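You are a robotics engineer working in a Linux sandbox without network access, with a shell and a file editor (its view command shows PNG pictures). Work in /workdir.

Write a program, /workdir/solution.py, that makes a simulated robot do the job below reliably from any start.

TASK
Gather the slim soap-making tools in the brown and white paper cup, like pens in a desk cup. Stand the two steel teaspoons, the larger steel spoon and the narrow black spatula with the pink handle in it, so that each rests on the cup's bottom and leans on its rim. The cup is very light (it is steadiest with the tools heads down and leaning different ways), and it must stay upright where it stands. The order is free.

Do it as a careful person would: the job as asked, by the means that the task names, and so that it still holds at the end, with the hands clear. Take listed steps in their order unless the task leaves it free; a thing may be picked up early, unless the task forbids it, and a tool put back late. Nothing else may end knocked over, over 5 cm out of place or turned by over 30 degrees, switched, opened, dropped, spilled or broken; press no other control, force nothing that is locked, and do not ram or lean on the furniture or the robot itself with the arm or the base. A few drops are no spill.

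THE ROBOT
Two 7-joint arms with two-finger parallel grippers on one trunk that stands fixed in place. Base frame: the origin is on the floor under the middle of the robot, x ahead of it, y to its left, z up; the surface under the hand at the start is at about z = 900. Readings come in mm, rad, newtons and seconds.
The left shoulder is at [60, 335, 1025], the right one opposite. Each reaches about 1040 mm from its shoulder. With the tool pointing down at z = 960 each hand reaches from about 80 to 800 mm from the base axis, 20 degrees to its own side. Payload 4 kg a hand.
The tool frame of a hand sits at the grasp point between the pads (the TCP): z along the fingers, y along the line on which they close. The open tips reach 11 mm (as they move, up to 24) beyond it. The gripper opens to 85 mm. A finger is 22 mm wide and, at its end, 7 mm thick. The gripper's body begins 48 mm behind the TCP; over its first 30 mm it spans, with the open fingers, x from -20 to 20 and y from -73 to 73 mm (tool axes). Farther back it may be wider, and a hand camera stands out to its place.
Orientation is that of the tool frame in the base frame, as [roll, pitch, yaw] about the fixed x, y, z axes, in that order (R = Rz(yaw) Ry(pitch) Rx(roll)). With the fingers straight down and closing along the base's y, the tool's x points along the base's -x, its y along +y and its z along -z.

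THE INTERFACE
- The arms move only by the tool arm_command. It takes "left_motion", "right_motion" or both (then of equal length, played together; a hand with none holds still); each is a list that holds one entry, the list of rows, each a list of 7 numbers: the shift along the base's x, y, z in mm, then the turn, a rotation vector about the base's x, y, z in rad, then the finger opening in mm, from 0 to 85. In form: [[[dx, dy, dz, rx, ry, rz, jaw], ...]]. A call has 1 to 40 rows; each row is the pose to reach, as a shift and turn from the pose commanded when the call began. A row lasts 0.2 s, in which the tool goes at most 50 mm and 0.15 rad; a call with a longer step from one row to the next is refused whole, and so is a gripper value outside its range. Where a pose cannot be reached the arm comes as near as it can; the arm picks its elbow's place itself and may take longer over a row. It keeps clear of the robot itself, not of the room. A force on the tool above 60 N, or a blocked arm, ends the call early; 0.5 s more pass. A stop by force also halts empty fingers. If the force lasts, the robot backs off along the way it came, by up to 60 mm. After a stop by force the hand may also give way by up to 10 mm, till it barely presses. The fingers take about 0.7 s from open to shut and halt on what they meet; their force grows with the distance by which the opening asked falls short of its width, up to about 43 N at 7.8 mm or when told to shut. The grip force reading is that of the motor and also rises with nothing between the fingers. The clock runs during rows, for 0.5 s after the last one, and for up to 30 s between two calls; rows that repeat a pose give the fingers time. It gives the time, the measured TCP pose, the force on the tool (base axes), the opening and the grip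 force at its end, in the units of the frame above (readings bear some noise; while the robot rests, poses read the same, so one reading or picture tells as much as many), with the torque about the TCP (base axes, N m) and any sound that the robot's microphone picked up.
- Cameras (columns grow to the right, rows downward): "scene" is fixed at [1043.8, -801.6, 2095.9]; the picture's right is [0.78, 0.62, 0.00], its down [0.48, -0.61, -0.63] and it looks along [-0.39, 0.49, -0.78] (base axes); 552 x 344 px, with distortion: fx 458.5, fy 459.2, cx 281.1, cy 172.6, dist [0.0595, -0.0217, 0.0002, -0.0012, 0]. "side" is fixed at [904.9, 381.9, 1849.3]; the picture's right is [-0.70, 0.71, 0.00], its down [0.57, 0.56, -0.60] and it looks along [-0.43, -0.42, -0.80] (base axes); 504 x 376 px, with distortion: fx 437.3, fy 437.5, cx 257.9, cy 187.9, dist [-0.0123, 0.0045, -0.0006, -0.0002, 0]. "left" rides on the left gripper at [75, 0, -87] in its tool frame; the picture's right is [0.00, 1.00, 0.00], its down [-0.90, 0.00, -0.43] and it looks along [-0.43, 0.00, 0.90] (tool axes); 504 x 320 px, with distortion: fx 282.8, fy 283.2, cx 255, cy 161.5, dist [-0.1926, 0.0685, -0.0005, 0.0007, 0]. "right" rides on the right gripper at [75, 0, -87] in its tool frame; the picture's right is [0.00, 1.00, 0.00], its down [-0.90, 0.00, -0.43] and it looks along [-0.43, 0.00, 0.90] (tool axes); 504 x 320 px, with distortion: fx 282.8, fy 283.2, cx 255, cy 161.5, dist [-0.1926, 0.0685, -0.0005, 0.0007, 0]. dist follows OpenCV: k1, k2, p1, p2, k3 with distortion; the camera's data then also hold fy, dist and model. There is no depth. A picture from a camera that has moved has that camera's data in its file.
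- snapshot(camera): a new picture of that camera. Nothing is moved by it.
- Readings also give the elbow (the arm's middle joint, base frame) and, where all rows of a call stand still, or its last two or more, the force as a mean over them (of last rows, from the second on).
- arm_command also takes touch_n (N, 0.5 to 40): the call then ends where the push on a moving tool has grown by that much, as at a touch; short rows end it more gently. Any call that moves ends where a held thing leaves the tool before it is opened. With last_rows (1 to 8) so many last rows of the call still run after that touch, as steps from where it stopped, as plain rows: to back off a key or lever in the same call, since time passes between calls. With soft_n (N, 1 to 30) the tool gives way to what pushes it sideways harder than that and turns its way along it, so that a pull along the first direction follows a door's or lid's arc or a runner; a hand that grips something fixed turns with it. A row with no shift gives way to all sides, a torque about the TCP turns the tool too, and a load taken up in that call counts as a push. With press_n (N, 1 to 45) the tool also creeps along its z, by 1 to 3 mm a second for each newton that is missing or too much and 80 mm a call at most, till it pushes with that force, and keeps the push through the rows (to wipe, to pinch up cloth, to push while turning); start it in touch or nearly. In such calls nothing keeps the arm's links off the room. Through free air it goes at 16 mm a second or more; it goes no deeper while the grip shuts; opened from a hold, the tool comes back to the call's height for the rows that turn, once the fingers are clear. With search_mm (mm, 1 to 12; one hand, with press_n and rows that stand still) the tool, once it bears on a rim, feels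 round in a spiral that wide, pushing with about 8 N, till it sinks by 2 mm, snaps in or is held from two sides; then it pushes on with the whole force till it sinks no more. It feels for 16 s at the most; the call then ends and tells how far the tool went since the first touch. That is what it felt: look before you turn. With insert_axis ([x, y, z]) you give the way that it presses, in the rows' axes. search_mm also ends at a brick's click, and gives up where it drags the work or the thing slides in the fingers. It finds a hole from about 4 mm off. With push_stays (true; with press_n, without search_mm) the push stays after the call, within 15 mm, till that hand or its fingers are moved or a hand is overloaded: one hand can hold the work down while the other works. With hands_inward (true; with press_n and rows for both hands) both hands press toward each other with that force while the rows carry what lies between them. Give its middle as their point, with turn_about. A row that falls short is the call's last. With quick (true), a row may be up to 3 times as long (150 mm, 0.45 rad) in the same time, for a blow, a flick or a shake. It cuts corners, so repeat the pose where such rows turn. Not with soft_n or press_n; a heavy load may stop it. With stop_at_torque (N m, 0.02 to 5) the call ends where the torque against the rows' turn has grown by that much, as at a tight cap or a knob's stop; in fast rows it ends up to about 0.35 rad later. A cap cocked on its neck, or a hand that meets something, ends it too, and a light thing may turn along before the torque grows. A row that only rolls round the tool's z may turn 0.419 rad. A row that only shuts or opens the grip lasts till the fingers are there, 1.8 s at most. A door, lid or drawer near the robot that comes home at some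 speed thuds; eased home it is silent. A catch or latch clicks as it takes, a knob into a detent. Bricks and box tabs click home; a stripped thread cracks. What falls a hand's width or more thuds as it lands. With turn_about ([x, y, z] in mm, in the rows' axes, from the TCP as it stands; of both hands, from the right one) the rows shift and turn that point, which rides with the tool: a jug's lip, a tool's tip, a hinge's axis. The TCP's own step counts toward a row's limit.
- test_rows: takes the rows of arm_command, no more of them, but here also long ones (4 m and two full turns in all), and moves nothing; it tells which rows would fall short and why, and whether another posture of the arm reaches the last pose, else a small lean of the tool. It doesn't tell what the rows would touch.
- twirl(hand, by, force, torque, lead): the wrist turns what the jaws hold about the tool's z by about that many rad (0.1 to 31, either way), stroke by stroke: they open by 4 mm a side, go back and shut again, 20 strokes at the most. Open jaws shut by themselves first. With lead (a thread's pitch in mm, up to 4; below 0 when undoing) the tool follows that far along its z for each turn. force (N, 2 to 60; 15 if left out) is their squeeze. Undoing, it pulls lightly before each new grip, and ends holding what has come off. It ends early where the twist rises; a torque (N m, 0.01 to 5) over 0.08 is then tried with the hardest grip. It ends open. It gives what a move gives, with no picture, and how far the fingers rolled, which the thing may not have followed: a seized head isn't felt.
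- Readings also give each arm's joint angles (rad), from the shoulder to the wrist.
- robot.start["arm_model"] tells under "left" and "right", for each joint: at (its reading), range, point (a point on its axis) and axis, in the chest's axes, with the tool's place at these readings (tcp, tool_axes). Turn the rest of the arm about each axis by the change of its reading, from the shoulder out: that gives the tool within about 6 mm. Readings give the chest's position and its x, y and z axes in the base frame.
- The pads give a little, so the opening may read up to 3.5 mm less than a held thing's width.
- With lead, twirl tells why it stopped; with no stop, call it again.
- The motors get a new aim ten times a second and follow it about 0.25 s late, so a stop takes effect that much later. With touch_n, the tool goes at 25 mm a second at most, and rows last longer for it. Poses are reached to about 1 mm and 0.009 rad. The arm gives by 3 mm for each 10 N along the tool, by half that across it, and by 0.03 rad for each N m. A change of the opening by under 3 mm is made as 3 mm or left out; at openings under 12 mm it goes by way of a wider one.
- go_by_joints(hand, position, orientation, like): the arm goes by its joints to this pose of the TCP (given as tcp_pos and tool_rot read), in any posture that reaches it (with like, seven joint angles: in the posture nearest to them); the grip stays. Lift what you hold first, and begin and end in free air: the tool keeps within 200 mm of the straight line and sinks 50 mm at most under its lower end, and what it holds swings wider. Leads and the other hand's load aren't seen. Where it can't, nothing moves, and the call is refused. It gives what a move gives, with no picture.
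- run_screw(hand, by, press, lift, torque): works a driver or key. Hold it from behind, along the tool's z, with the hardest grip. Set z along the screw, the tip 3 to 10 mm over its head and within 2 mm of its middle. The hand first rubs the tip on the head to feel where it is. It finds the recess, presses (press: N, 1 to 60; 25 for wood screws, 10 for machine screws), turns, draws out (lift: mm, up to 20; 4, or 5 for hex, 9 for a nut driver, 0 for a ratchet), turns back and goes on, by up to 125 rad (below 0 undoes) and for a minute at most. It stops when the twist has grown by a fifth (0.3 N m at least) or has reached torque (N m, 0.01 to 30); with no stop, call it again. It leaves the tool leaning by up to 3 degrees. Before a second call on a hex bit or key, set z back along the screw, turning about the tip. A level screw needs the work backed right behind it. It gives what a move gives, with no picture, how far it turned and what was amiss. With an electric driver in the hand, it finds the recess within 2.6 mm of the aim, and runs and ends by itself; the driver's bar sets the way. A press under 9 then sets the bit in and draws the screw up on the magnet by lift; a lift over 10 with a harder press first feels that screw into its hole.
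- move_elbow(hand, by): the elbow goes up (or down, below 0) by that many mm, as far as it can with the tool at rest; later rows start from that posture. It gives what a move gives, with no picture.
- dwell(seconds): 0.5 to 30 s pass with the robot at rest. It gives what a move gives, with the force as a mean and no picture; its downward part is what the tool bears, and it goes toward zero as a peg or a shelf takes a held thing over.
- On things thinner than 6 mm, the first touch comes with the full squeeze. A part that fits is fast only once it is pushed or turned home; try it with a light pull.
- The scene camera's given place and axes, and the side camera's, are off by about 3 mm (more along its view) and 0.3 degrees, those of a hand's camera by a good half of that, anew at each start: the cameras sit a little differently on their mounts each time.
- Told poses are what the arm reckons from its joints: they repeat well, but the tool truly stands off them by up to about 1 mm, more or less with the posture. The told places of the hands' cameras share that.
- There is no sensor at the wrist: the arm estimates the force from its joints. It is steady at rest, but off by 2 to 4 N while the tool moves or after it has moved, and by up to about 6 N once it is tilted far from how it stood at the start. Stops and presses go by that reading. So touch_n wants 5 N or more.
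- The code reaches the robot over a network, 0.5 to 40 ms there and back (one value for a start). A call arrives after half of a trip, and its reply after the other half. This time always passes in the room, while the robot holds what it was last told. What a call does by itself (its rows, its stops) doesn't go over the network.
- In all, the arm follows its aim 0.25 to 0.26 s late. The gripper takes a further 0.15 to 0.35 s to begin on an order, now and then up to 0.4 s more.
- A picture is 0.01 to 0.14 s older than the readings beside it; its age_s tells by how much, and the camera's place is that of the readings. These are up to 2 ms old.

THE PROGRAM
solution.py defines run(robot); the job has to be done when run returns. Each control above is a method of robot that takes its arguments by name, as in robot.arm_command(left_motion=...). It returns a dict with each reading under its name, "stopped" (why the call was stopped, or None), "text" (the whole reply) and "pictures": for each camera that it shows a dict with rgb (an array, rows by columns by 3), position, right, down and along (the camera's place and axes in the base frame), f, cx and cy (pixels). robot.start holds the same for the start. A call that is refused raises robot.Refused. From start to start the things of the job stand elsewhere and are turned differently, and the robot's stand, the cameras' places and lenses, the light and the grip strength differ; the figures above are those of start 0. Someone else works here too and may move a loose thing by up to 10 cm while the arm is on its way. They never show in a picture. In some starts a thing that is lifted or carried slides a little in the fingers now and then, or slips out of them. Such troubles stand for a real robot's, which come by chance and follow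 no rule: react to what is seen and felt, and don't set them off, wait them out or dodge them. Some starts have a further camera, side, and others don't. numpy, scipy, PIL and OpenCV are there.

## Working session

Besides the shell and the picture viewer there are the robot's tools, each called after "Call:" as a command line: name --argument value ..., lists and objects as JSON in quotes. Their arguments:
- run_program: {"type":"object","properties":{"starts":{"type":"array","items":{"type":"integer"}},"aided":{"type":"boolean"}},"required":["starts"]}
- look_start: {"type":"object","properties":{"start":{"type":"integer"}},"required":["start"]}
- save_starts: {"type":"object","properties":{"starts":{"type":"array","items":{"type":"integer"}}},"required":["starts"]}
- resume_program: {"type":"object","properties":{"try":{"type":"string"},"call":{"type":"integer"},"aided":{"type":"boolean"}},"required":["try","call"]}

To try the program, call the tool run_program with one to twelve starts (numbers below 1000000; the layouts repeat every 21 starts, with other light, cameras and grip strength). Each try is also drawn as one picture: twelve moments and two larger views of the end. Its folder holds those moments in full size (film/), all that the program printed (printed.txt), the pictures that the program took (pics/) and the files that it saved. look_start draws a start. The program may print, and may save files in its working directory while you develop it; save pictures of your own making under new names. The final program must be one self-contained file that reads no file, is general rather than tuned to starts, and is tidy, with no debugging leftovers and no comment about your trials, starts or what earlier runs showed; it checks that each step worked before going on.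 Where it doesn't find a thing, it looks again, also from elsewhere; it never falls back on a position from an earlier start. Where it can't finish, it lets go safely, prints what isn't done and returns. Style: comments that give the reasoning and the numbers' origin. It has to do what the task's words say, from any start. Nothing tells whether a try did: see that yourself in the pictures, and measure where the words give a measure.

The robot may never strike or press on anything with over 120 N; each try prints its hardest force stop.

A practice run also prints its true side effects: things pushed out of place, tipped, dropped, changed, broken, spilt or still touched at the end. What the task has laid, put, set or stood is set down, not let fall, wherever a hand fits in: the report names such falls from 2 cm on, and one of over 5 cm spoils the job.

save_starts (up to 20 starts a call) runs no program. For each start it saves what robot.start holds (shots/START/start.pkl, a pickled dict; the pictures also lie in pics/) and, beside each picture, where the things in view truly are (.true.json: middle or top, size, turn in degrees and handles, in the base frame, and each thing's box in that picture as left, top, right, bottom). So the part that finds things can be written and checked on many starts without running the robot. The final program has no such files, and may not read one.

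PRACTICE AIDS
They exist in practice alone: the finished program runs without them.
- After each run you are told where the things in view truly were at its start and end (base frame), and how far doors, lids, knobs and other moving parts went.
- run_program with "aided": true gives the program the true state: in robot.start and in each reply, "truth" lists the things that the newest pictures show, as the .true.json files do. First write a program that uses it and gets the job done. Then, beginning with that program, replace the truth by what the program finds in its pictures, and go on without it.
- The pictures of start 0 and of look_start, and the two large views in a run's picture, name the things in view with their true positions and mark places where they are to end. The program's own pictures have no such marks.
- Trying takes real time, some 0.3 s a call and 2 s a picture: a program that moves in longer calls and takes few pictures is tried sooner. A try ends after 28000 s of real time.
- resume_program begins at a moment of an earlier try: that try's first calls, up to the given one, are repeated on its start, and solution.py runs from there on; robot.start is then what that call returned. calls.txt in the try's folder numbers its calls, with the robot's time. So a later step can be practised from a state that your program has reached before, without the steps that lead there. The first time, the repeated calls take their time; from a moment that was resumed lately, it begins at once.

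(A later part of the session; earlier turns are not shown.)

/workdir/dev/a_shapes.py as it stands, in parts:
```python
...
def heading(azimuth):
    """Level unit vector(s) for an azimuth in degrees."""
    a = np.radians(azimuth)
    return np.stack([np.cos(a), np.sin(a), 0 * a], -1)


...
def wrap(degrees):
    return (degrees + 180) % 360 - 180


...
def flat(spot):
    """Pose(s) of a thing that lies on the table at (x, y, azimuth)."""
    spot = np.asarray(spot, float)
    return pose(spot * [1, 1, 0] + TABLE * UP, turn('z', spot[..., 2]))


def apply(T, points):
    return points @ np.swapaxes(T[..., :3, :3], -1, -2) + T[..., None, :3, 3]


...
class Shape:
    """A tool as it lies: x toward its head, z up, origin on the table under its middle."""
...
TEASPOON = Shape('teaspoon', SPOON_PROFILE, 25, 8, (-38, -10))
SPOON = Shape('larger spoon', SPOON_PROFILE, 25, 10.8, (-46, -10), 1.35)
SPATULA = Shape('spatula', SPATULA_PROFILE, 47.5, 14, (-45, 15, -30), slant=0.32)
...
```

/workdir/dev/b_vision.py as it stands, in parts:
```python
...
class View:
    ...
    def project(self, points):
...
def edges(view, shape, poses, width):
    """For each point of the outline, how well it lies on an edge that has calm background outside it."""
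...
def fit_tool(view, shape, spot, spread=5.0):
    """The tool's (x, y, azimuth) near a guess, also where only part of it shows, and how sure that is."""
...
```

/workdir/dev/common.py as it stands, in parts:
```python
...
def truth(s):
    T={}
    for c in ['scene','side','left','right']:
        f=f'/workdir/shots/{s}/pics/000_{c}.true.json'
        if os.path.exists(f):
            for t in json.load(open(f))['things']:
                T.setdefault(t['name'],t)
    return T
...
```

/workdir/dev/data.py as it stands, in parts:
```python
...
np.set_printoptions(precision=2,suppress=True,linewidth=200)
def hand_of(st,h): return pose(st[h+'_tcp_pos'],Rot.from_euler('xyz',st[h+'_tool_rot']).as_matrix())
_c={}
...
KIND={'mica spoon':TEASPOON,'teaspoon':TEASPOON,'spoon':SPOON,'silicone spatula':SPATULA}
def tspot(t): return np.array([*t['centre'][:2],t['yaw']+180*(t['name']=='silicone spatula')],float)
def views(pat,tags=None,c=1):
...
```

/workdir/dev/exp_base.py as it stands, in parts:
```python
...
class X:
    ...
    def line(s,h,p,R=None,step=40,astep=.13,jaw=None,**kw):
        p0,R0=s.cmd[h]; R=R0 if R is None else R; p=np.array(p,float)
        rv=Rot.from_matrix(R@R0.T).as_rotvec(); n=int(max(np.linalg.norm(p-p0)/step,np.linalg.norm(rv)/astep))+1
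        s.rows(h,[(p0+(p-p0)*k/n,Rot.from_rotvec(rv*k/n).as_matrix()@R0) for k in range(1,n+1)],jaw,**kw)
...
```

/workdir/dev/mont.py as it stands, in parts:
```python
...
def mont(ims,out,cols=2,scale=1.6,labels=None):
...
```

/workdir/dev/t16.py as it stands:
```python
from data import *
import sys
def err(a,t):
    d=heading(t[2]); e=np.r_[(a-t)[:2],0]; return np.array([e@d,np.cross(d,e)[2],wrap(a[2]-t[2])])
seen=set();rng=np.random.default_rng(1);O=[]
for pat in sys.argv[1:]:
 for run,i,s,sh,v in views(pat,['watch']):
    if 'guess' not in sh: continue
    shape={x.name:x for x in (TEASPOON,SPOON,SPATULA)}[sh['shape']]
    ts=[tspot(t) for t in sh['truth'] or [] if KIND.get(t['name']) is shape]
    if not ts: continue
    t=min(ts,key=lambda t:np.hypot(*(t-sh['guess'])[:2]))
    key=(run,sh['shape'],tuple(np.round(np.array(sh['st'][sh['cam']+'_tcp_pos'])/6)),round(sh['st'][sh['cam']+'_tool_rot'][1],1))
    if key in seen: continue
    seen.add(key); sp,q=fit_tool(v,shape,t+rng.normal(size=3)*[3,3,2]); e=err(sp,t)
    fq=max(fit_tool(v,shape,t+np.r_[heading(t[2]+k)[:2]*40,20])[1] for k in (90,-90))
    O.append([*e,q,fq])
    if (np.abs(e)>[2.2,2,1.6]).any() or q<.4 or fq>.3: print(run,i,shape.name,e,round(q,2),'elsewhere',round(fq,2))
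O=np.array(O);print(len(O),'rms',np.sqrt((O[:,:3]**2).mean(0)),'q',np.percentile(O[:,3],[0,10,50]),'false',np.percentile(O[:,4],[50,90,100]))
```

```bash
cd /workdir && python dev/lg.py '016*' | cut -c1-420; ls runs/016_start0 runs/016_start0/film | head -40; cat dev/t12.py dev/mont.py
```

```text
== 016_start0
 survey 46.3
 46.3 teaspoon 0.08 right 32 W(0.2,[7.6, -58.2, -176.3],#14) [the teaspoon is no longer where it was #14]
 71.6 teaspoon 5.28 left 26 REGRASP 0.95 left -1.0 W(0.65,[-4.3, -0.2, 0.1],#19) shut 7.2 -4,+0,+0/+1
 108.7 teaspoon 0.17 right 32 shut 8.4 -0,+1,-0/-0 pre -1,+0,+1/-0 held +1,-0,+0/+0 over +0,+0,+1/-0 down 0.04 +0,+0,+0/-0 new 0.3 cup [483, 6] feet [-2]
 159.8 teaspoon 0.1 left 32 shut 8.4 -1,+1,+0/-0 pre -0,+1,+1/-0 held +1,+1,+0/+1 over +1,-0,+0/+1 down -0.2 +1,+0,+0/+1 new 0.3 cup [483, 6] feet [-2, -3]
 203.1 larger spoon 0.04 right 38 shut 10.6 -0,+0,-1/-0 pre -0,+0,-0/+0 held +1,+0,+0/-0 over +2,-0,-1/+1 down -0.1 +1,+0,-1/-0 new 0.18 cup [483, 6] feet [-2, -3, -1]
 245.0 spatula inf left 35 REGRASP 2.16 right -42.0 shut 12.5 +2,-1,+0/-0
 276.4 spatula 0.38 right 35 W(0.51,[0.4, -18.0, -0.1],#60) W(0.52,[0.4, -19.9, -0.0],#61) W(0.56,[0.7, -3.8, 0.3],#62) W(0.56,[0.7, -3.7, 0.3],#63) W(0.46,[0.8, 3.0, 0.6],#64) W(0.46,[0.9, 3.2, 0.6],#65) [the spatula is no longer where it was #65]
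 310.1 spatula 0.64 right 35 W(0.57,[0.5, -3.6, 0.2],#67) W(0.57,[0.5, -3.6, 0.2],#68) W(0.45,[1.1, 3.4, 0.4],#69) [the spatula is no longer where it was #69]
 333.7 spatula 0.49 right 35 W(0.56,[0.6, -3.8, 0.2],#71) W(0.56,[0.6, -3.7, 0.2],#72) W(0.45,[0.7, 2.0, -1.0],#73) [the spatula is no longer where it was #73]
 356.0 spatula 0.49 right 35 REGRASP 0.94 right 15.0 W(0.47,[0.6, -0.6, 0.7],#77) W(0.48,[0.6, -0.7, 0.7],#78) shut 12.5 -1,-0,-0/-0
 386.3 spatula 0.8 right 35 W(0.56,[0.7, -3.5, 0.1],#80) W(0.54,[0.6, -3.5, 0.1],#81) W(0.45,[0.6, 1.8, -1.2],#82) [the spatula is no longer where it was #82]
 403.5 spatula 0.75 right 35 W(0.57,[0.4, -3.8, 0.2],#84) W(0.56,[0.7, -4.0, 0.2],#85) W(0.46,[0.6, 1.9, -1.1],#86) W(0.47,[0.5, 1.6, -1.1],#87) W(0.56,[0.6, -3.9, 0.1],#88) W(0.55,[0.7, -3.5, 0.1],#89) W(0.46,[0.9, 3.2, 0.4],#90) [the spatula is no longer where it was #90]
 430.5 spatula 0.69 right 35 REGRASP 0.89 right 15.0 W(0.48,[-0.2, -1.0, -0.7],#94) W(0.48,[-0.4, -1.1, -0.7],#95) shut 12.5 -1,-0,-1/-0
 461.3 spatula 0.71 right 35 W(0.58,[0.7, -3.5, 0.6],#97) W(0.56,[1.0, -3.4, 0.7],#98) W(0.46,[0.8, 2.3, -0.6],#99) [the spatula is no longer where it was #99]
 479.8 spatula 0.49 right 35 W(0.45,[1.0, 3.4, 1.1],#103) [the spatula is no longer where it was #103]
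 503.7 spatula 0.95 right 29 REGRASP 0.96 right 15.0 W(0.46,[0.5, 1.5, -0.3],#107) W(0.46,[0.5, 1.7, -0.4],#108) shut 12.5 +1,+0,-0/-0 [END real 596 cup [483.0, 6.0] tilt 0 | mica r30 az-40 z69 foot-2 t81 | teas r27 az15 z68 foot-3 t77 | spoo r34 az163 z93 foot-1 t105]
== 016_start14
 survey 47.5
 47.5 teaspoon 0.62 right 26 shut 8.6 +1,+1,+1/-0 [the teaspoon slipped out of the fingers #19]
 81.4 teaspoon 0.82 right 26 W(0.06,[-76.0, -62.2, 0.7],#20) [the teaspoon is no longer where it was #20]
 95.5 teaspoon 0.72 left 26 shut 8.6 -0,+0,-1/+13 pre +0,-0,-1/+2 held +1,-0,+1/+0 over +1,-1,-0/+0 down -0.35 +2,-0,-0/-0 new 0.3 cup [791, 127] feet [-2]
 156.7 teaspoon 0.22 right 26 [missed 2.7 #37] [the fingers did not close on the handle of the teaspoon #37]
 177.6 teaspoon 0.26 right 26 [the teaspoon has moved #39]
 183.5 teaspoon 0.56 right 26 [missed 2.7 #44] [the fingers did not close on the handle of the teaspoon #44]
 199.8 teaspoon 0.56 right 32 REGRASP 0.83 left -12.0 W(0.48,[2.8, -1.4, -3.7],#45) W(0.44,[1.8, -0.9, -2.2],#47) [the teaspoon is no longer where it was #47]
 229.9 teaspoon 0.57 right 32 shut 8.6 -1,+0,+1/+18 pre -2,-0,+0/+3 held -2,-0,+1/+1 over -2,+1,+2/-3 new 0.23 cup [791, 127] feet [-2, -4]
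 280.4 larger spoon 0.45 left 38 shut 10.9 -1,-0,-1/-0 [the larger spoon slipped out of the fingers #64]
 320.2 larger spoon 0.39 left 38 shut 10.9 +0,-0,-1/+14 [the larger spoon slipped out of the fingers #71]
 350.0 larger spoon 0.67 left 38 shut 10.9 -1,-1,-0/+15 [the larger spoon slipped out of the fingers #77]
 529.2 spatula 0.21 right 29 W(0.49,[-2.3, -2.6, -0.9],#112) W(0.49,[-2.2, -2.5, -0.7],#113) shut 14.4 +4,+1,+0/-0 pre +0,-0,-4/+4 held +2,-1,-1/-1 CUPERR [0.1, -2.7] over +1,+0,+0/-2 down 0.28 +1,-0,-0/-2 CUPERR [-0.5, -2.7] new 0.3 cup [791, 127] feet [-2, -4, -1] [END real 700 cup [791.0, 127.0] tilt 0 | mica r30 az0 z69 foot-2 t81 | teas r23 az67 z66 foot-4 t74 | sili r34 az-62 z116 foot-1 t91]
== 016_start3
 survey 47.8
 47.8 teaspoon 0.21 left 26 shut 8.3 +0,+0,-1/-0 pre -1,-1,-3/+4 held +1,-1,-1/-0 CUPERR [-1.8, -2.6] over +2,-1,+0/+0 down 0.57 -1,+0,-0/-0 CUPERR [-1.7, -2.2] new 0.3 cup [886, 0] feet [-2]
 100.2 teaspoon 0.47 right 26 shut 8.3 +0,+0,+0/-0 [the teaspoon slipped out of the fingers #29]
 129.1 teaspoon 0.68 right 26 W(0.61,[-0.6, -5.1, -1.3],#31) W(0.57,[-0.5, -5.9, -1.6],#32) W(0.57,[-0.5, -5.9, -1.6],#33) W(0.52,[0.5, -4.3, -2.3],#34) W(0.56,[-0.9, -5.7, -1.0],#35) shut 8.3 +5,-0,+2/+176 [REFUSED go_by_joints it found no way there; nothing moved] pre +3,-0,-3/+57 held +2,-0,+2/+50 CUPERR [-3.4, -0.8] over +0,+0,+3/-8 down 0.08 +1,-0,+2/+15 CUPERR [-2.9, -0.6] new 0.29 cup [886, 0] feet [-2, -2]
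 167.5 larger spoon inf left 38 REGRASP 0.96 right -1.0 shut 9.1 -0,-0,+1/+1 [the larger spoon slipped out of the fingers #47]
 196.8 larger spoon inf left 38 REGRASP 0.97 right -12.0 shut 8.8 -2,+0,+0/+3 [the larger spoon slipped out of the fingers #53]
 233.2 larger spoon inf left 38 REGRASP 0.97 right -1.0 shut 9.1 +0,-0,+1/+4 [the larger spoon slipped out of the fingers #59]
 266.1 larger spoon 0.27 left 38 shut 10.9 -0,-0,-1/+14 [REFUSED go_by_joints it found no way there; nothing moved] pre +0,-1,-1/+2 held -4,-1,+4/-4 over -5,-1,+6/-8 down -0.16 -5,-0,+8/-11 new 0.26 cup [871, 13] feet [-4, -4, -7]
 316.4 spatula 0.08 right 35 W(0.52,[8.9, -5.2, 0.1],#73) W(0.54,[13.1, -7.9, -0.2],#74) W(0.55,[9.1, -5.5, -0.1],#77) W(0.56,[12.9, -7.8, -0.1],#78) W(0.57,[-3.4, 2.0, 0.2],#80) W(0.44,[-4.0, 3.1, 0.3],#81) [the spatula is no longer where it was #81]
 346.7 spatula 0.24 right 35 W(0.54,[-2.9, 2.2, 0.2],#84) W(0.45,[-3.7, 2.6, 0.2],#85) [the spatula is no longer where it was #85]
 365.4 spatula 0.09 right 35 W(0.43,[-3.7, 2.9, 0.1],#89) [the spatula is no longer where it was #89]
 384.1 spatula 0.15 right 35 REGRASP 0.66 right 15.0 W(0.57,[3.3, -2.5, 0.5],#93) W(0.59,[8.7, -5.7, 0.5],#94) W(0.61,[10.5, -6.7, 0.5],#98) W(0.59,[9.5, -5.7, 0.5],#101) W(0.6,[16.1, -9.8, 0.5],#102) W(0.66,[19.3, -12.0, 0.3],#103) W(0.66,[21.4, -13.4, 0.2],#104) [the spatula has moved #104]
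 407.1 spatula 0.32 right 35 W(0.56,[19.5, -11.8, 0.1],#105) W(0.57,[22.5, -13.8, 0.1],#106) W(0.52,[24.6, -14.6, 0.3],#107) W(0.5,[20.2, -12.0, 0.3],#108) shut 13.6 -24,+1,+1/-0 pre -37,-0,-4/+7 held -12,-0,-3/-4 CUPERR [-4.2, -0.7] over -11,+0,-3/-4 down 2.83 -10,-0,-3/-4 CUPERR [-5.1, -0.8] new 0.3 cup [875, 12] feet [-4, -4, -6, 5] [END real 523 cup [875.0, 12.0] tilt 0 | mica r26 az21 z64 foot-4 t114 | teas r23 
== 016_start7
 survey 45.2
 45.2 teaspoon 1.11 left 26 W(0.09,[-50.5, 74.5, 10.6],#14) [the teaspoon is no longer where it was #14]
 71.8 teaspoon 15.01 left 38 REGRASP 8.62 left -12.0 shut 7.1 -0,-0,+0/+3
 104.4 teaspoon 0.43 right 32 [missed 0.0 #24] [the fingers did not close on the handle of the teaspoon #24]
 125.9 teaspoon 0.28 right 32 shut 8.5 -1,-1,+0/-0 pre -2,+0,-0/+1 held -0,+0,+0/+1 over +1,-1,-0/+1 down -0.73 +1,-1,-0/+2 new 0.3 cup [750, -26] feet [-3]
 168.4 teaspoon 0.47 left 26 shut 8.5 +0,-0,+0/+5 pre -0,+0,+1/+1 held +0,+1,+0/+2 over +1,+1,-0/+2 down -0.15 +0,+1,-0/+2 new 0.3 cup [750, -26] feet [-3, -3]
 208.1 larger spoon 0.17 left 38 shut 10.9 -0,-0,+0/-0 pre -4,+1,-3/+4 held +2,+1,-1/+1 over +2,+1,-2/+1 down -0.31 +2,+1,-2/+1 new 0.24 cup [750, -26] feet [-3, -3, -2]
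 265.2 spatula 0.27 right 35 W(0.5,[-2.6, -2.8, 0.1],#59) W(0.48,[-2.7, -2.7, 0.1],#60) shut 14.3 +5,-0,+0/-0 pre -4,-0,-3/+4 held +1,-0,+1/-2 over +1,-0,+1/-2 down -0.26 +1,-0,+0/-2 new 0.3 cup [744, -26] feet [-3, -3, -9, -2] [END real 389 cup [744.0, -26.0] tilt 0 | mica r27 az-10 z68 foot-3 t78 | teas r30 az30 z68 foot-3 t80 | spoo r24 az-60 z83 foot-9 t66 | sili r35 az74 z114 foot-2 t83]
runs/016_start0:
calls.txt
film
film.png
log.txt
pics
printed.txt
scene.pkl
shots.pkl
solution.py

runs/016_start0/film:
00_0s.png
01_25s.png
02_46s.png
03_92s.png
04_117s.png
05_144s.png
06_182s.png
07_223s.png
08_274s.png
09_383s.png
10_475s.png
11_537s.png
from data import *
import sys
S=shots(sys.argv[1]); s=int(sys.argv[1].split('start')[1])
ims=[]
idx=eval(sys.argv[2])
for i in idx:
    sh=S[i];h=sh['cam']
    v=View(sh['pic'],hand_of(sh['st'],h),cal(s,h),sh['st'][h+'_opening'])
    it=[]
    shape={x.name:x for x in (TEASPOON,SPOON,SPATULA)}.get(sh.get('shape'))
    if 'guess' in sh:
        sp,q=fit_tool(v,shape,sh['guess']); it.append((apply(flat(sp),shape.outline[::2]),(255,0,0)))
        for t in sh['truth'] or []:
            if KIND.get(t['name']) is shape: it.append((apply(flat(tspot(t)),shape.outline[::2]),(0,255,0)))
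    if 'grasp' in sh:
        it.append((apply(hand_of(sh['st'],h)@np.linalg.inv(sh['grasp']),shape.outline[::2]),(255,0,0)))
    ims.append(draw(v,it))
mont(ims,'m.png',2,1,idx)
import sys,pickle,numpy as np,cv2
def mont(ims,out,cols=2,scale=1.6,labels=None):
    ims=[cv2.resize(i,None,fx=scale,fy=scale,interpolation=cv2.INTER_CUBIC) for i in ims]
    H=max(i.shape[0] for i in ims);W=max(i.shape[1] for i in ims)
    rows=(len(ims)+cols-1)//cols; M=np.zeros((rows*H,cols*W,3),np.uint8)
    for k,i in enumerate(ims):
        if i.ndim==2: i=np.dstack([i]*3)
        i=np.ascontiguousarray(i)
        cv2.putText(i,str(labels[k] if labels else k),(4,18),0,.6,(255,0,0),2)
        M[k//cols*H:k//cols*H+i.shape[0],k%cols*W:k%cols*W+i.shape[1]]=i
    cv2.imwrite(out,M[:,:,::-1])
if __name__=='__main__':
    S=pickle.load(open(f'/workdir/runs/{sys.argv[1]}/shots.pkl','rb'))
    idx=eval(sys.argv[2]) if len(sys.argv)>2 else range(len(S))
    mont([S[i]['pic']['rgb'] for i in idx],'/workdir/dev/m.png',int(sys.argv[3]) if len(sys.argv)>3 else 2,float(sys.argv[4]) if len(sys.argv)>4 else 1.6,[f"{i} {S[i]['tag']}" for i in idx])
```

```bash
cd /workdir/dev && time python t16.py '016*' 2>&1 | tail -50
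```

```text
016_start0 58 spatula [3.16 0.77 0.3 ] 0.54 elsewhere 0.26
016_start0 60 spatula [-3.11  1.27  0.31] 0.43 elsewhere 0.21
016_start0 64 spatula [-2.99  0.81  0.58] 0.46 elsewhere 0.22
016_start0 65 spatula [20.99  0.38  0.11] 0.53 elsewhere 0.22
016_start14 14 teaspoon [-0.84  0.12 -0.29] 0.71 elsewhere 0.35
016_start14 16 teaspoon [-0.99 -0.2  -0.03] 0.66 elsewhere 0.33
016_start14 20 teaspoon [-6.2  10.48 -0.71] 0.47 elsewhere 0.27
016_start14 22 teaspoon [0.35 0.05 0.49] 0.54 elsewhere 0.54
016_start14 24 teaspoon [ 0.48 -0.62  1.16] 0.58 elsewhere 0.54
016_start14 33 teaspoon [-0.6  -0.92 -0.29] 0.55 elsewhere 0.33
016_start14 36 teaspoon [-0.69 -0.39 -0.71] 0.53 elsewhere 0.34
016_start14 38 teaspoon [-0.9  -0.64 -0.39] 0.57 elsewhere 0.31
016_start14 45 teaspoon [-1.45 -0.17 -2.19] 0.48 elsewhere 0.15
016_start14 47 teaspoon [-1.94 -0.54 -2.17] 0.44 elsewhere 0.27
016_start14 49 teaspoon [ 0.23 -0.21 -0.41] 0.62 elsewhere 0.34
016_start14 52 teaspoon [ 0.75  0.44 -1.07] 0.59 elsewhere 0.32
016_start14 53 teaspoon [ 0.88  0.1  -0.78] 0.57 elsewhere 0.31
016_start14 62 larger spoon [ 0.51 -0.06  0.53] 0.64 elsewhere 0.37
016_start14 73 larger spoon [ 1.11  1.24 -0.47] 0.51 elsewhere 0.32
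016_start14 75 larger spoon [0.45 0.14 2.09] 0.55 elsewhere 0.3
016_start14 110 spatula [-2.66  0.24 -0.21] 0.58 elsewhere 0.22
016_start14 112 spatula [10.99 -0.35 -0.4 ] 0.57 elsewhere 0.22
016_start3 14 teaspoon [ 0.22 -0.17 -0.08] 0.69 elsewhere 0.43
016_start3 17 teaspoon [ 0.26 -0.62  0.12] 0.67 elsewhere 0.46
016_start3 25 teaspoon [-0.39 -0.26  0.53] 0.66 elsewhere 0.33
016_start3 31 teaspoon [-5.12  0.52 -1.25] 0.61 elsewhere 0.32
016_start3 34 teaspoon [-4.37 -0.54 -2.23] 0.52 elsewhere 0.25
016_start3 42 larger spoon [ 0.48 -0.11  0.35] 0.71 elsewhere 0.41
016_start3 45 larger spoon [-0.07  0.34  0.51] 0.6 elsewhere 0.31
016_start3 51 larger spoon [ 1.97 -0.22  0.77] 0.5 elsewhere 0.3
016_start3 55 larger spoon [-0.06  0.1  -0.19] 0.7 elsewhere 0.39
016_start3 57 larger spoon [-0.01  0.22 -0.05] 0.6 elsewhere 0.34
016_start3 61 larger spoon [ 2.35 -0.85  0.26] 0.57 elsewhere 0.25
016_start3 63 larger spoon [ 0.8  -0.03  1.64] 0.59 elsewhere 0.37
016_start3 71 spatula [-2.54 -0.33 -0.7 ] 0.51 elsewhere 0.24
016_start3 73 spatula [-4.73  0.58  0.22] 0.45 elsewhere 0.22
016_start3 75 spatula [-3.05 -0.03  0.12] 0.56 elsewhere 0.23
016_start3 83 spatula [-3.07  0.17  0.22] 0.54 elsewhere 0.23
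016_start3 85 spatula [-4.54  0.34  0.18] 0.45 elsewhere 0.22
016_start3 93 spatula [-2.57 -0.9  -0.72] 0.54 elsewhere 0.25
016_start3 98 spatula [-3.15 -0.35  0.66] 0.57 elsewhere 0.24
016_start3 107 spatula [-4.54  0.43  0.32] 0.44 elsewhere 0.22
016_start7 14 teaspoon [-0.02  0.27  0.46] 0.63 elsewhere 0.38
016_start7 17 teaspoon [0.14 0.34 0.5 ] 0.6 elsewhere 0.35
016_start7 20 teaspoon [0.28 0.26 0.6 ] 0.67 elsewhere 0.32
016_start7 24 teaspoon [0.42 0.12 0.52] 0.71 elsewhere 0.44
016_start7 39 teaspoon [-0.32  0.04 -0.03] 0.75 elsewhere 0.32
016_start7 47 larger spoon [0.47 0.48 0.06] 0.7 elsewhere 0.3
016_start7 59 spatula [-3.8   0.35  0.13] 0.5 elsewhere 0.23
76 rms [3.35 1.31 0.7 ] q [0.43 0.47 0.59] false [0.28 0.39 0.54]
real	0m40.296s
user	0m34.940s
sys	0m2.202s
```

```bash
cd /workdir/dev && python t12.py 016_start0 "[58,60,64,77]" && cp m.png m2.png && python t12.py 016_start3 "[71,73,93,107]"
```

```text
(no output)
```

View /workdir/dev/m2.png

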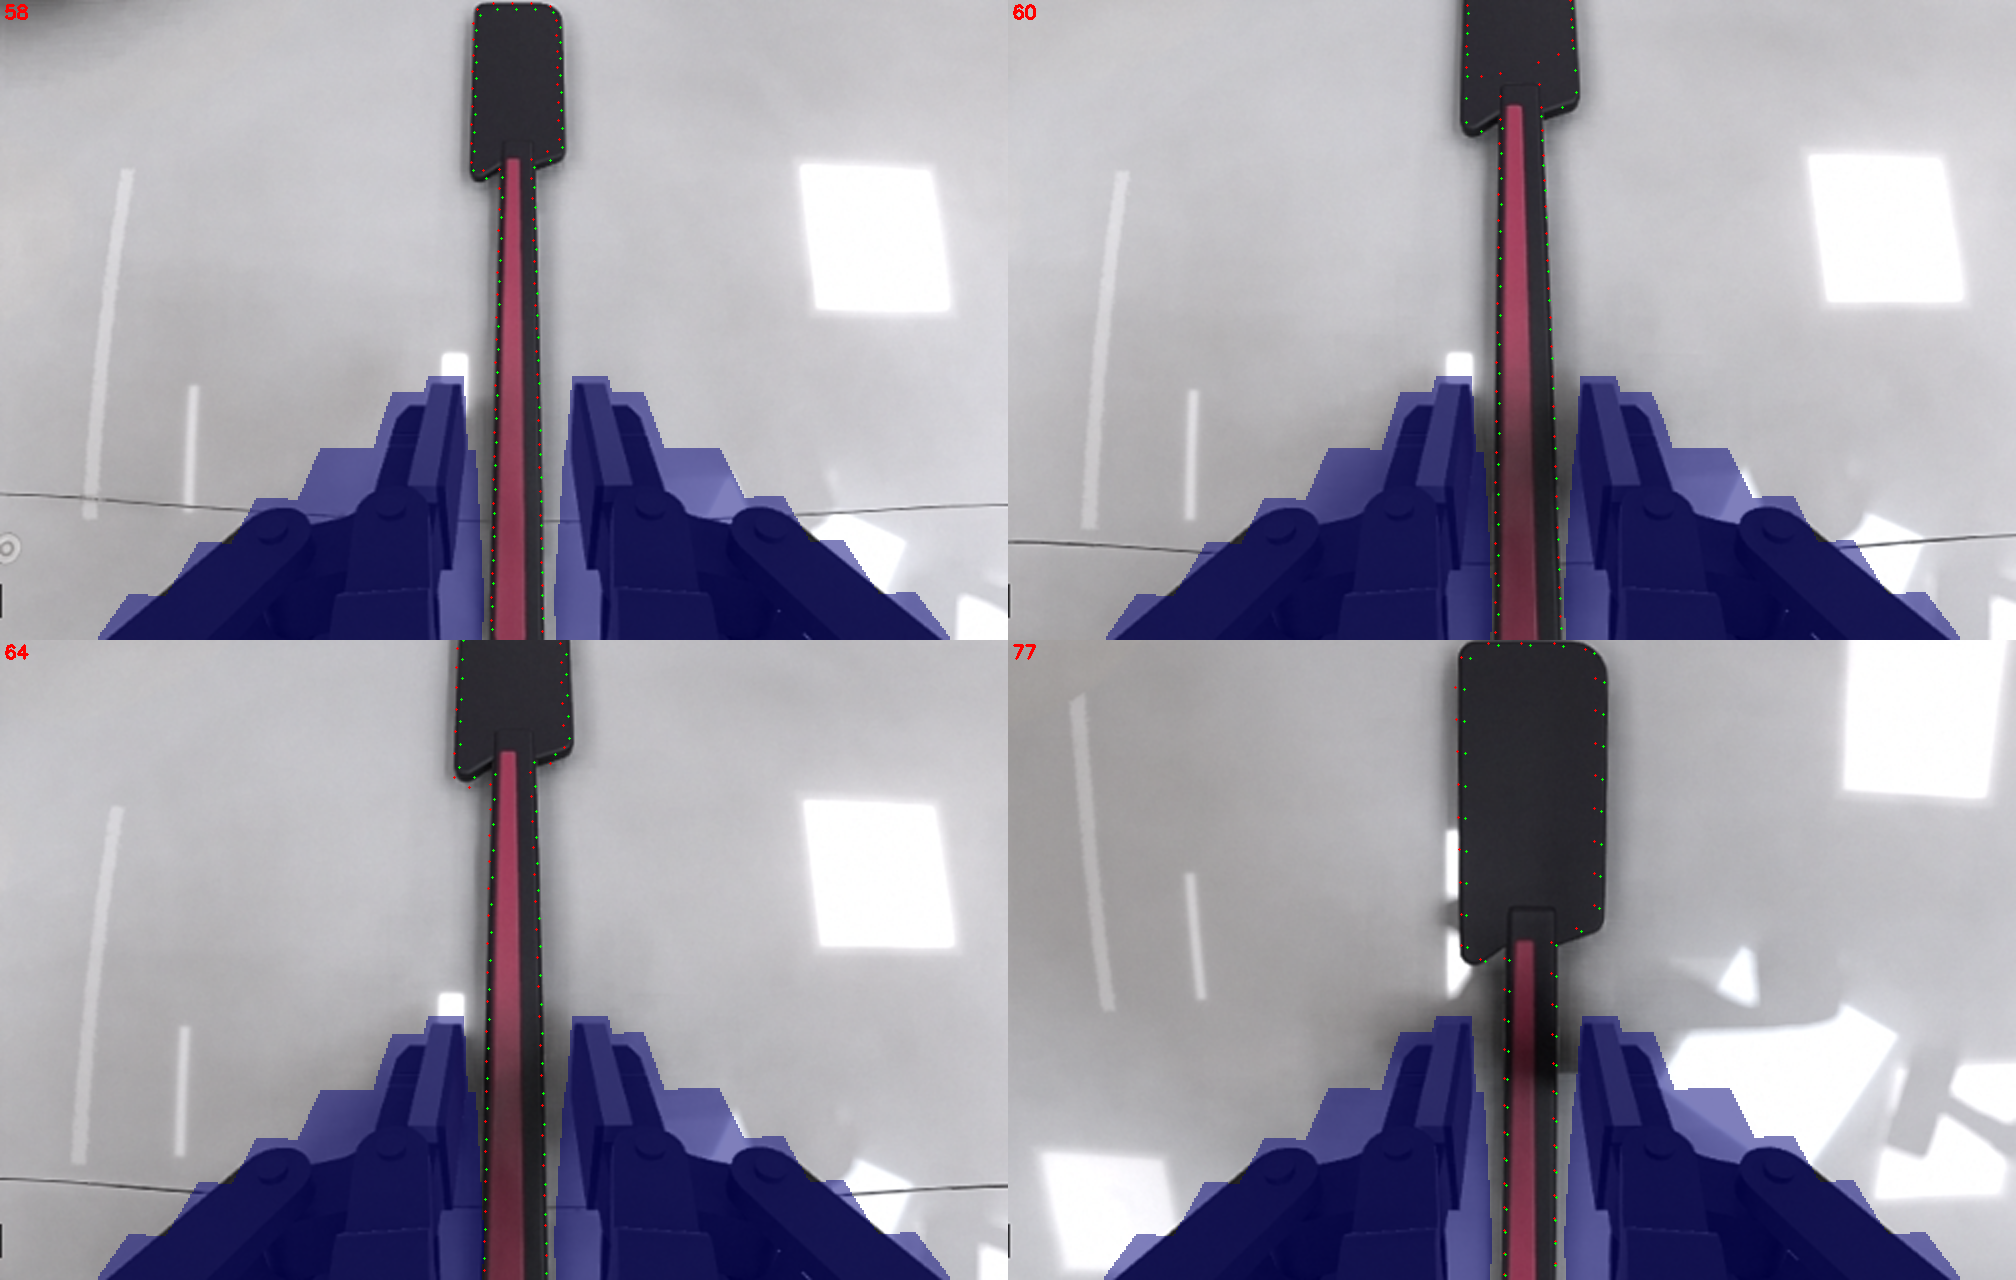

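```bash
cd /workdir/dev && cat t14.py; cat held.py t19.py; python - <<'E'
from common import *
T=truth(0)
for n in ('silicone spatula','spoon','teaspoon','used paper cup'): print(T[n])
E
```

```text
from data import *
ims=[]
L=[]
for run,i,s,sh,v in views('01[12]*'):
    if sh['cam'] not in('left','right'): continue
    t=[t for t in sh['truth'] or [] if t['name']=='silicone spatula']
    if not t or t[0]['centre'][2]>910: continue
    T=flat(tspot(t[0])); P=apply(T,SPATULA.outline)
    vis=np.isfinite(v.at(v.bright,P[None])[0]).mean(); d=np.linalg.norm(v.pos-T[:3,3]); el=(v.pos[2]-900)/d
    L.append((vis,d,el,run,i,T,v))
good=sorted([l for l in L if l[0]>.97 and l[2]>.85],key=lambda l:l[1])[:3]+[l for l in L if (l[3],l[4]) in(('012_start0',200),('012_start2',45),('012_start0',195))]
for vis,d,el,run,i,T,v in good:
    print(run,i,vis,d,el)
    X,Y=np.meshgrid(np.arange(-130,130,1/7),np.arange(28,-28,-1/7))
    uv=v.project(apply(T,np.stack([X,Y,0*X+5],-1).reshape(-1,3))).reshape(*X.shape,2)
    im=cv2.remap(v.lens['rgb'],uv,None,cv2.INTER_CUBIC); im=(255*(im/255.)**.6).astype(np.uint8)
    for g in range(-120,130,10): cv2.line(im,((g+130)*7,0),((g+130)*7,15),(0,0,255)); cv2.putText(im,str(g),((g+130)*7,26),0,.4,(255,0,0))
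    for p in SPATULA.outline: cv2.circle(im,(int((p[0]+130)*7),int((28-p[1])*7)),2,(0,255,0),-1)
    ims.append(im)
mont(ims,'m.png',1,1)
from data import *
import sys
SH={x.name:x for x in (TEASPOON,SPOON,SPATULA)}
CZ={TEASPOON:7,SPOON:9.2,SPATULA:4}
def dataset(*pats):
    D=[]
    for pat in pats:
      for run,i,s,sh,v in views(pat,['shut','held','over']):
        if 'grasp' not in sh: continue
        shape=SH[sh['shape']]; g=sh['grasp']; hand=hand_of(sh['st'],sh['cam'])
        if g[0,0]<0 or g[0,2]<.3: continue
        M=hand@np.linalg.inv(g); c=apply(M,np.array([[0,0,CZ[shape]]]))[0]
        ts=[t for t in sh['truth'] or [] if KIND.get(t['name']) is shape]
        if not ts: continue
        t=min(ts,key=lambda t:np.linalg.norm(t['centre']-c)); e=M[:3,:3].T@(t['centre']-c)
        p=0 if sh['tag']=='shut' else t['tilt']-np.degrees(np.arccos(M[2,2]))
        if np.linalg.norm(e)>20: continue
        D.append(dict(run=run,i=i,tag=sh['tag'],shape=shape,v=v,g=g,hand=hand,e=e,p=p,tilt=t['tilt']))
    return D
def error(d,g):
    M=np.linalg.inv(d['g']@np.linalg.inv(g))
    N=d['g']@np.linalg.inv(g)      # new tool frame in the old one
    c=np.array([0,0,CZ[d['shape']]]); e=N[:3,:3]@c+N[:3,3]-c
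    p=np.degrees(np.arctan2(N[0,2],N[0,0]))
    return np.r_[e-d['e'],p-d['p']]
from held import *
D=[d for d in dataset('013*') if d['tag']!='shut']; print(len(D))
for d in D: d['u']=View(d['v'].lens); d['u'].pos=d['v'].pos
def fit(d,v,sc,prior):
    g=d['g'];shape=d['shape']; corner=apply(g,np.array([[-11,0,24.]]))[0]; pivot=pose(corner*[1,0,0]+3*UP)
    def grasps(x): return pivot@pose(np.c_[x[:,:2],0*x[:,0]],turn('y',x[:,2])@turn('z',x[:,3]))@np.linalg.inv(pivot)@g
    usual=np.array([3,.6,3,.6]); x=np.zeros(4)
    for w,sh in ((3,1.3),(1.8,.6),(1,.3)):
        x,q=climb(lambda x:sc(d[v],shape,d['hand']@np.linalg.inv(grasps(x)),w)-prior*np.linalg.norm(x/usual,axis=1),x,usual*sh,10)
    return grasps(x[None])[0]
for v,pr in (('v',.003),('u',.003),('u',.01),('u',0)):
  print(v,pr)
  for shape in SH.values():
    E=[error(d,fit(d,v,edge_score,pr)) for d in D if d['shape'] is shape]
    print('  ',shape.name,len(E),np.mean(E,0),np.std(E,0),np.abs(E).max(0))
{'name': 'silicone spatula', 'centre': [848.0, -112.0, 904.0], 'size': [235.0, 34.0, 8.0], 'yaw': 54.0, 'tilt': 0, 'foot_top_z': [900.0, 908.0], 'box': [337, 243, 414, 270]}
{'name': 'spoon', 'centre': [559.0, -403.0, 909.0], 'size': [189.0, 39.0, 18.0], 'yaw': 58.0, 'tilt': 0, 'foot_top_z': [900.0, 918.0], 'handles': [[545.0, -425.0, 908.0]], 'box': [203, 255, 267, 282]}
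{'name': 'teaspoon', 'centre': [585.0, 158.0, 907.0], 'size': [140.0, 29.0, 14.0], 'yaw': 9.0, 'tilt': 0, 'foot_top_z': [900.0, 914.0], 'handles': [[566.0, 155.0, 907.0]], 'box': [333, 149, 370, 165]}
{'name': 'used paper cup', 'centre': [483.0, 6.0, 956.0], 'size': [90.0, 88.0, 112.0], 'yaw': 163.0, 'tilt': 0, 'foot_top_z': [900.0, 1012.0], 'box': [288, 138, 316, 177]}
```

```bash
cd /workdir/dev && cat > t21.py <<'E'
from data import *
import sys
ims=[]
want=[('016_start0',77),('016_start0',58),('016_start3',71),('016_start7',57),('016_start14',108)]
for run,i,s,sh,v in views('016*',['watch']):
    if (run,i) not in want: continue
    t=[t for t in sh['truth'] or [] if t['name']=='silicone spatula']
    T=flat(tspot(t[0])); print(run,i,np.linalg.inv(T)@np.r_[v.pos,1])
    X,Y=np.meshgrid(np.arange(-130,130,1/7),np.arange(24,-24,-1/7))
    uv=v.project(apply(T,np.stack([X,Y,0*X+5],-1).reshape(-1,3))).reshape(*X.shape,2)
    im=cv2.remap(v.lens['rgb'],uv,None,cv2.INTER_CUBIC); im=(255*(im/255.)**.6).astype(np.uint8)
    for g in range(-120,130,10): cv2.line(im,((g+130)*7,0),((g+130)*7,15),(0,0,255)); cv2.putText(im,str(g),((g+130)*7,26),0,.4,(255,0,0))
    for p in SPATULA.outline: cv2.circle(im,(int((p[0]+130)*7),int((24-p[1])*7)),2,(0,255,0),-1)
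    ims.append(im)
mont(ims,'m.png',1,1)
E
python t21.py
```

```text
016_start0 58 [-38.15   2.04 188.48   1.  ]
016_start0 77 [ 67.88   3.47 136.74   1.  ]
016_start3 71 [-38.92  -2.14 183.21   1.  ]
016_start7 57 [-36.72  -1.06 183.06   1.  ]
```

View /workdir/dev/m.png

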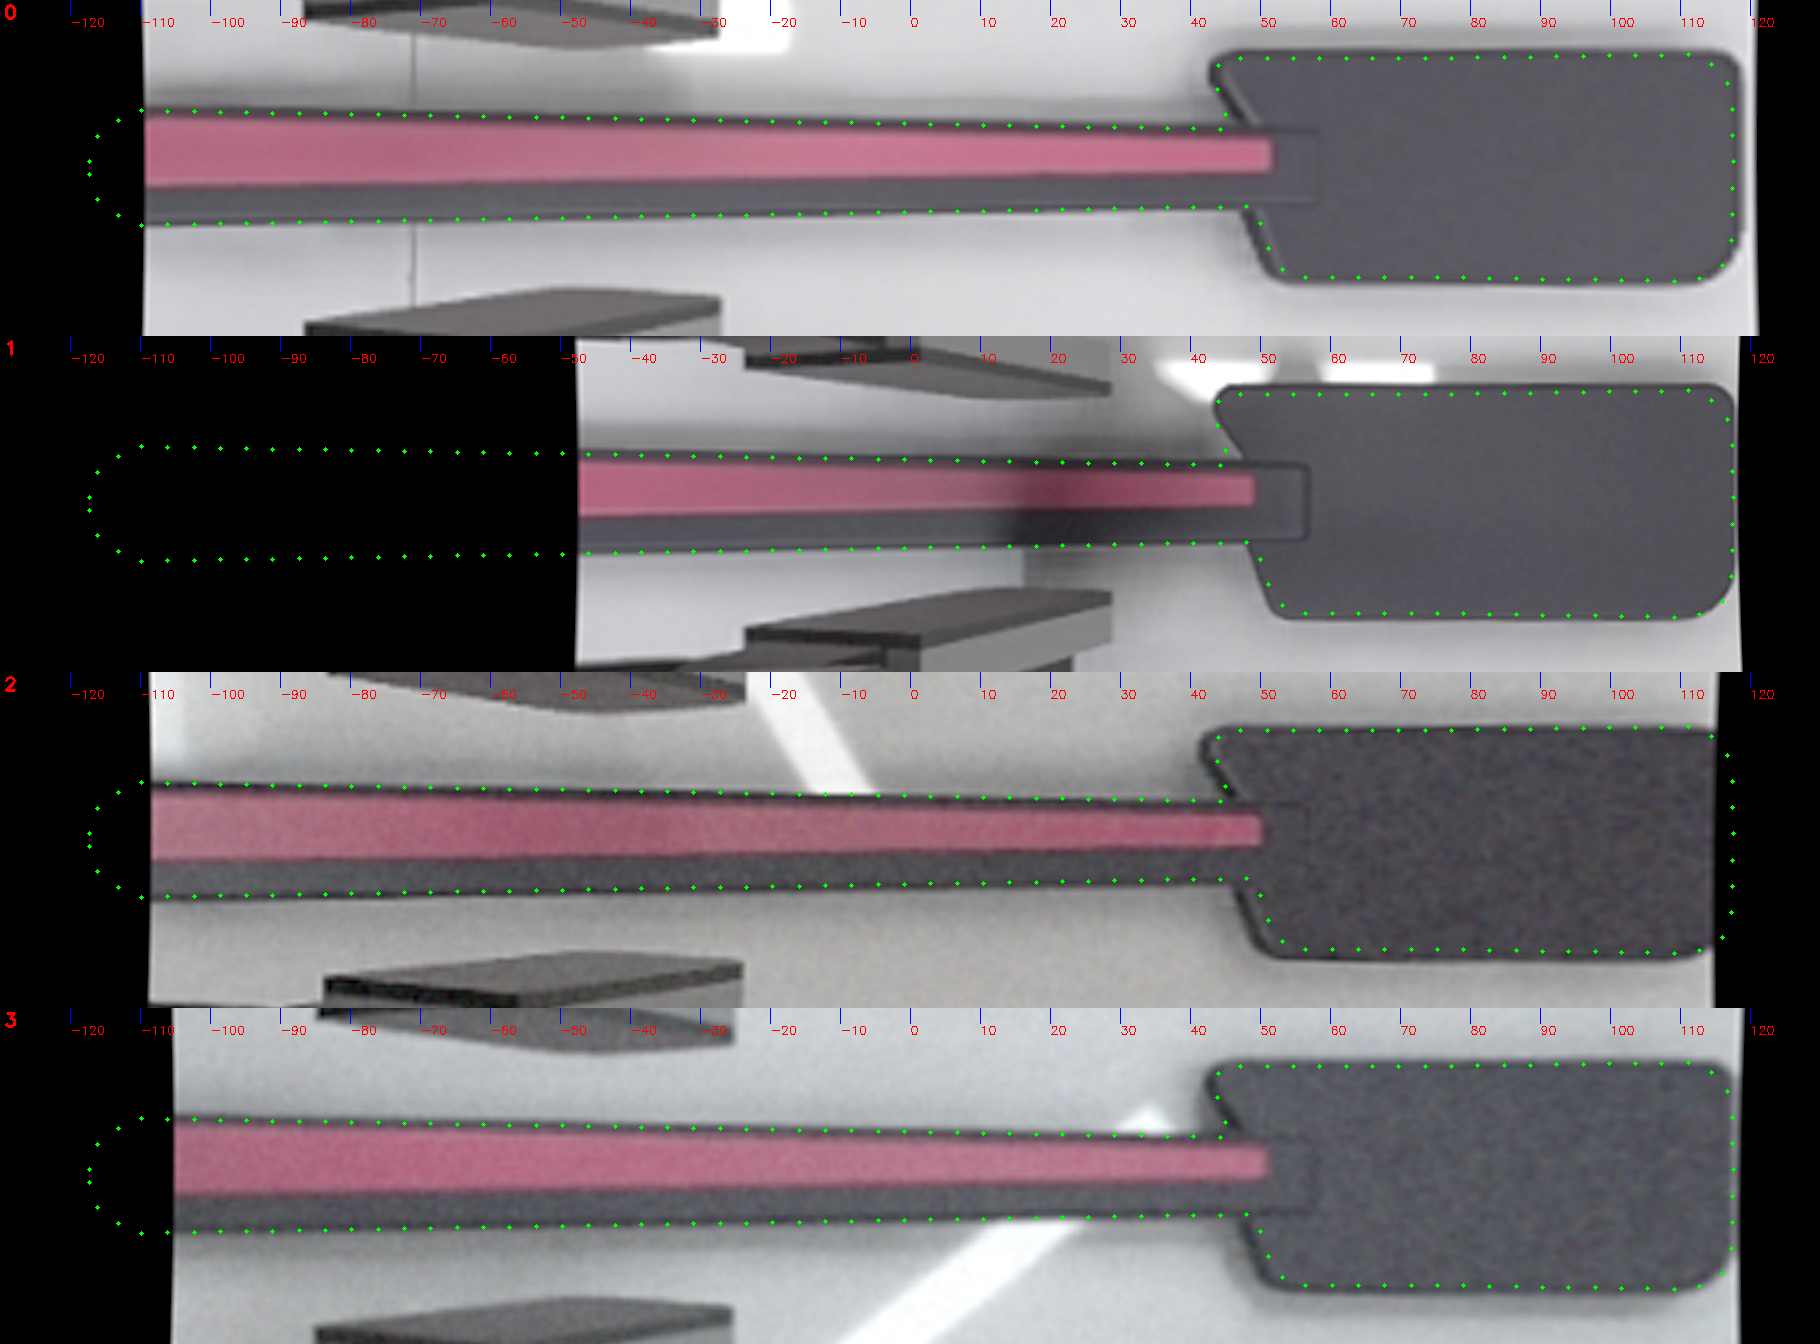

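```bash
cd /workdir/dev && cat > t22.py <<'E'
from data import *
import sys,pickle
def err(a,t):
    d=heading(t[2]); e=np.r_[(a-t)[:2],0]; return np.array([e@d,np.cross(d,e)[2],wrap(a[2]-t[2])])
SH={x.name:x for x in (TEASPOON,SPOON,SPATULA)}
def wdata(pats,name=None):
  seen=set();D=[]
  for pat in pats:
    for run,i,s,sh,v in views(pat,['watch']):
        if 'guess' not in sh or (name and sh['shape']!=name): continue
        shape=SH[sh['shape']]
        ts=[(tspot(t),t['tilt']) for t in sh['truth'] or [] if KIND.get(t['name']) is shape]
        if not ts: continue
        t,tilt=min(ts,key=lambda t:np.hypot(*(t[0]-sh['guess'])[:2]))
        key=(run,sh['shape'],tuple(np.round(np.array(sh['st'][sh['cam']+'_tcp_pos'])/6)),round(sh['st'][sh['cam']+'_tool_rot'][1],1))
        if key in seen or np.hypot(*(t-sh['guess'])[:2])>30: continue
        seen.add(key); D.append(dict(run=run,i=i,v=v,t=t,tilt=tilt,shape=shape))
  return D
if __name__=='__main__':
  D=wdata(['01[1-6]*'],'spatula'); print(len(D))
  import data
  for half,hid in ((16.8,.2),(16.8,.5),(16.8,.8),(16.4,.5)):
    prof=[(-117.5, 0, 5), (-116, 4.8, 5), (-111, 8.2, 5), (48, 5.5, 5), (47, half-2.5, 4), (50, half, 4),(110, half, 4), (115.5, half-1.8, 4), (117.5, half-6, 4), (117.6, 0, 4)]
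    S=Shape('spatula',prof,47.5,14,(-45,15,-30),slant=.28); data.SPATULA=S
    data.edge_score=lambda view,shape,poses,width: np.nan_to_num(edges(view, shape, poses, width), nan=hid) @ shape.weight / shape.weight.sum()
    rng=np.random.default_rng(1);O=[]
    for d in D:
        sp,q=fit_tool(d['v'],S,d['t']+rng.normal(size=3)*[3,3,2]); O.append([*err(sp,d['t']),q])
    O=np.array(O);print(half,hid,'mean',O[:,:3].mean(0),'rms',np.sqrt((O[:,:3]**2).mean(0)),'max',np.abs(O[:,:3]).max(0),'q',np.percentile(O[:,3],[0,10,50]))
E
time python t22.py
```

```text
49
16.8 0.2 mean [-1.2   0.22 -0.17] rms [2.01 0.58 0.28] max [3.13 1.68 0.58] q [0.42 0.57 0.63]
16.8 0.5 mean [-0.95  0.25 -0.19] rms [2.26 0.6  0.32] max [6.79 1.57 0.71] q [0.41 0.57 0.64]
16.8 0.8 mean [ 0.03  0.26 -0.21] rms [3.6  0.63 0.35] max [11.88  1.56  0.88] q [0.41 0.54 0.64]
16.4 0.5 mean [ 0.    0.28 -0.18] rms [3.69 0.63 0.36] max [13.48  1.57  0.92] q [0.42 0.51 0.62]
real	1m0.027s
user	0m46.636s
sys	0m3.238s
```

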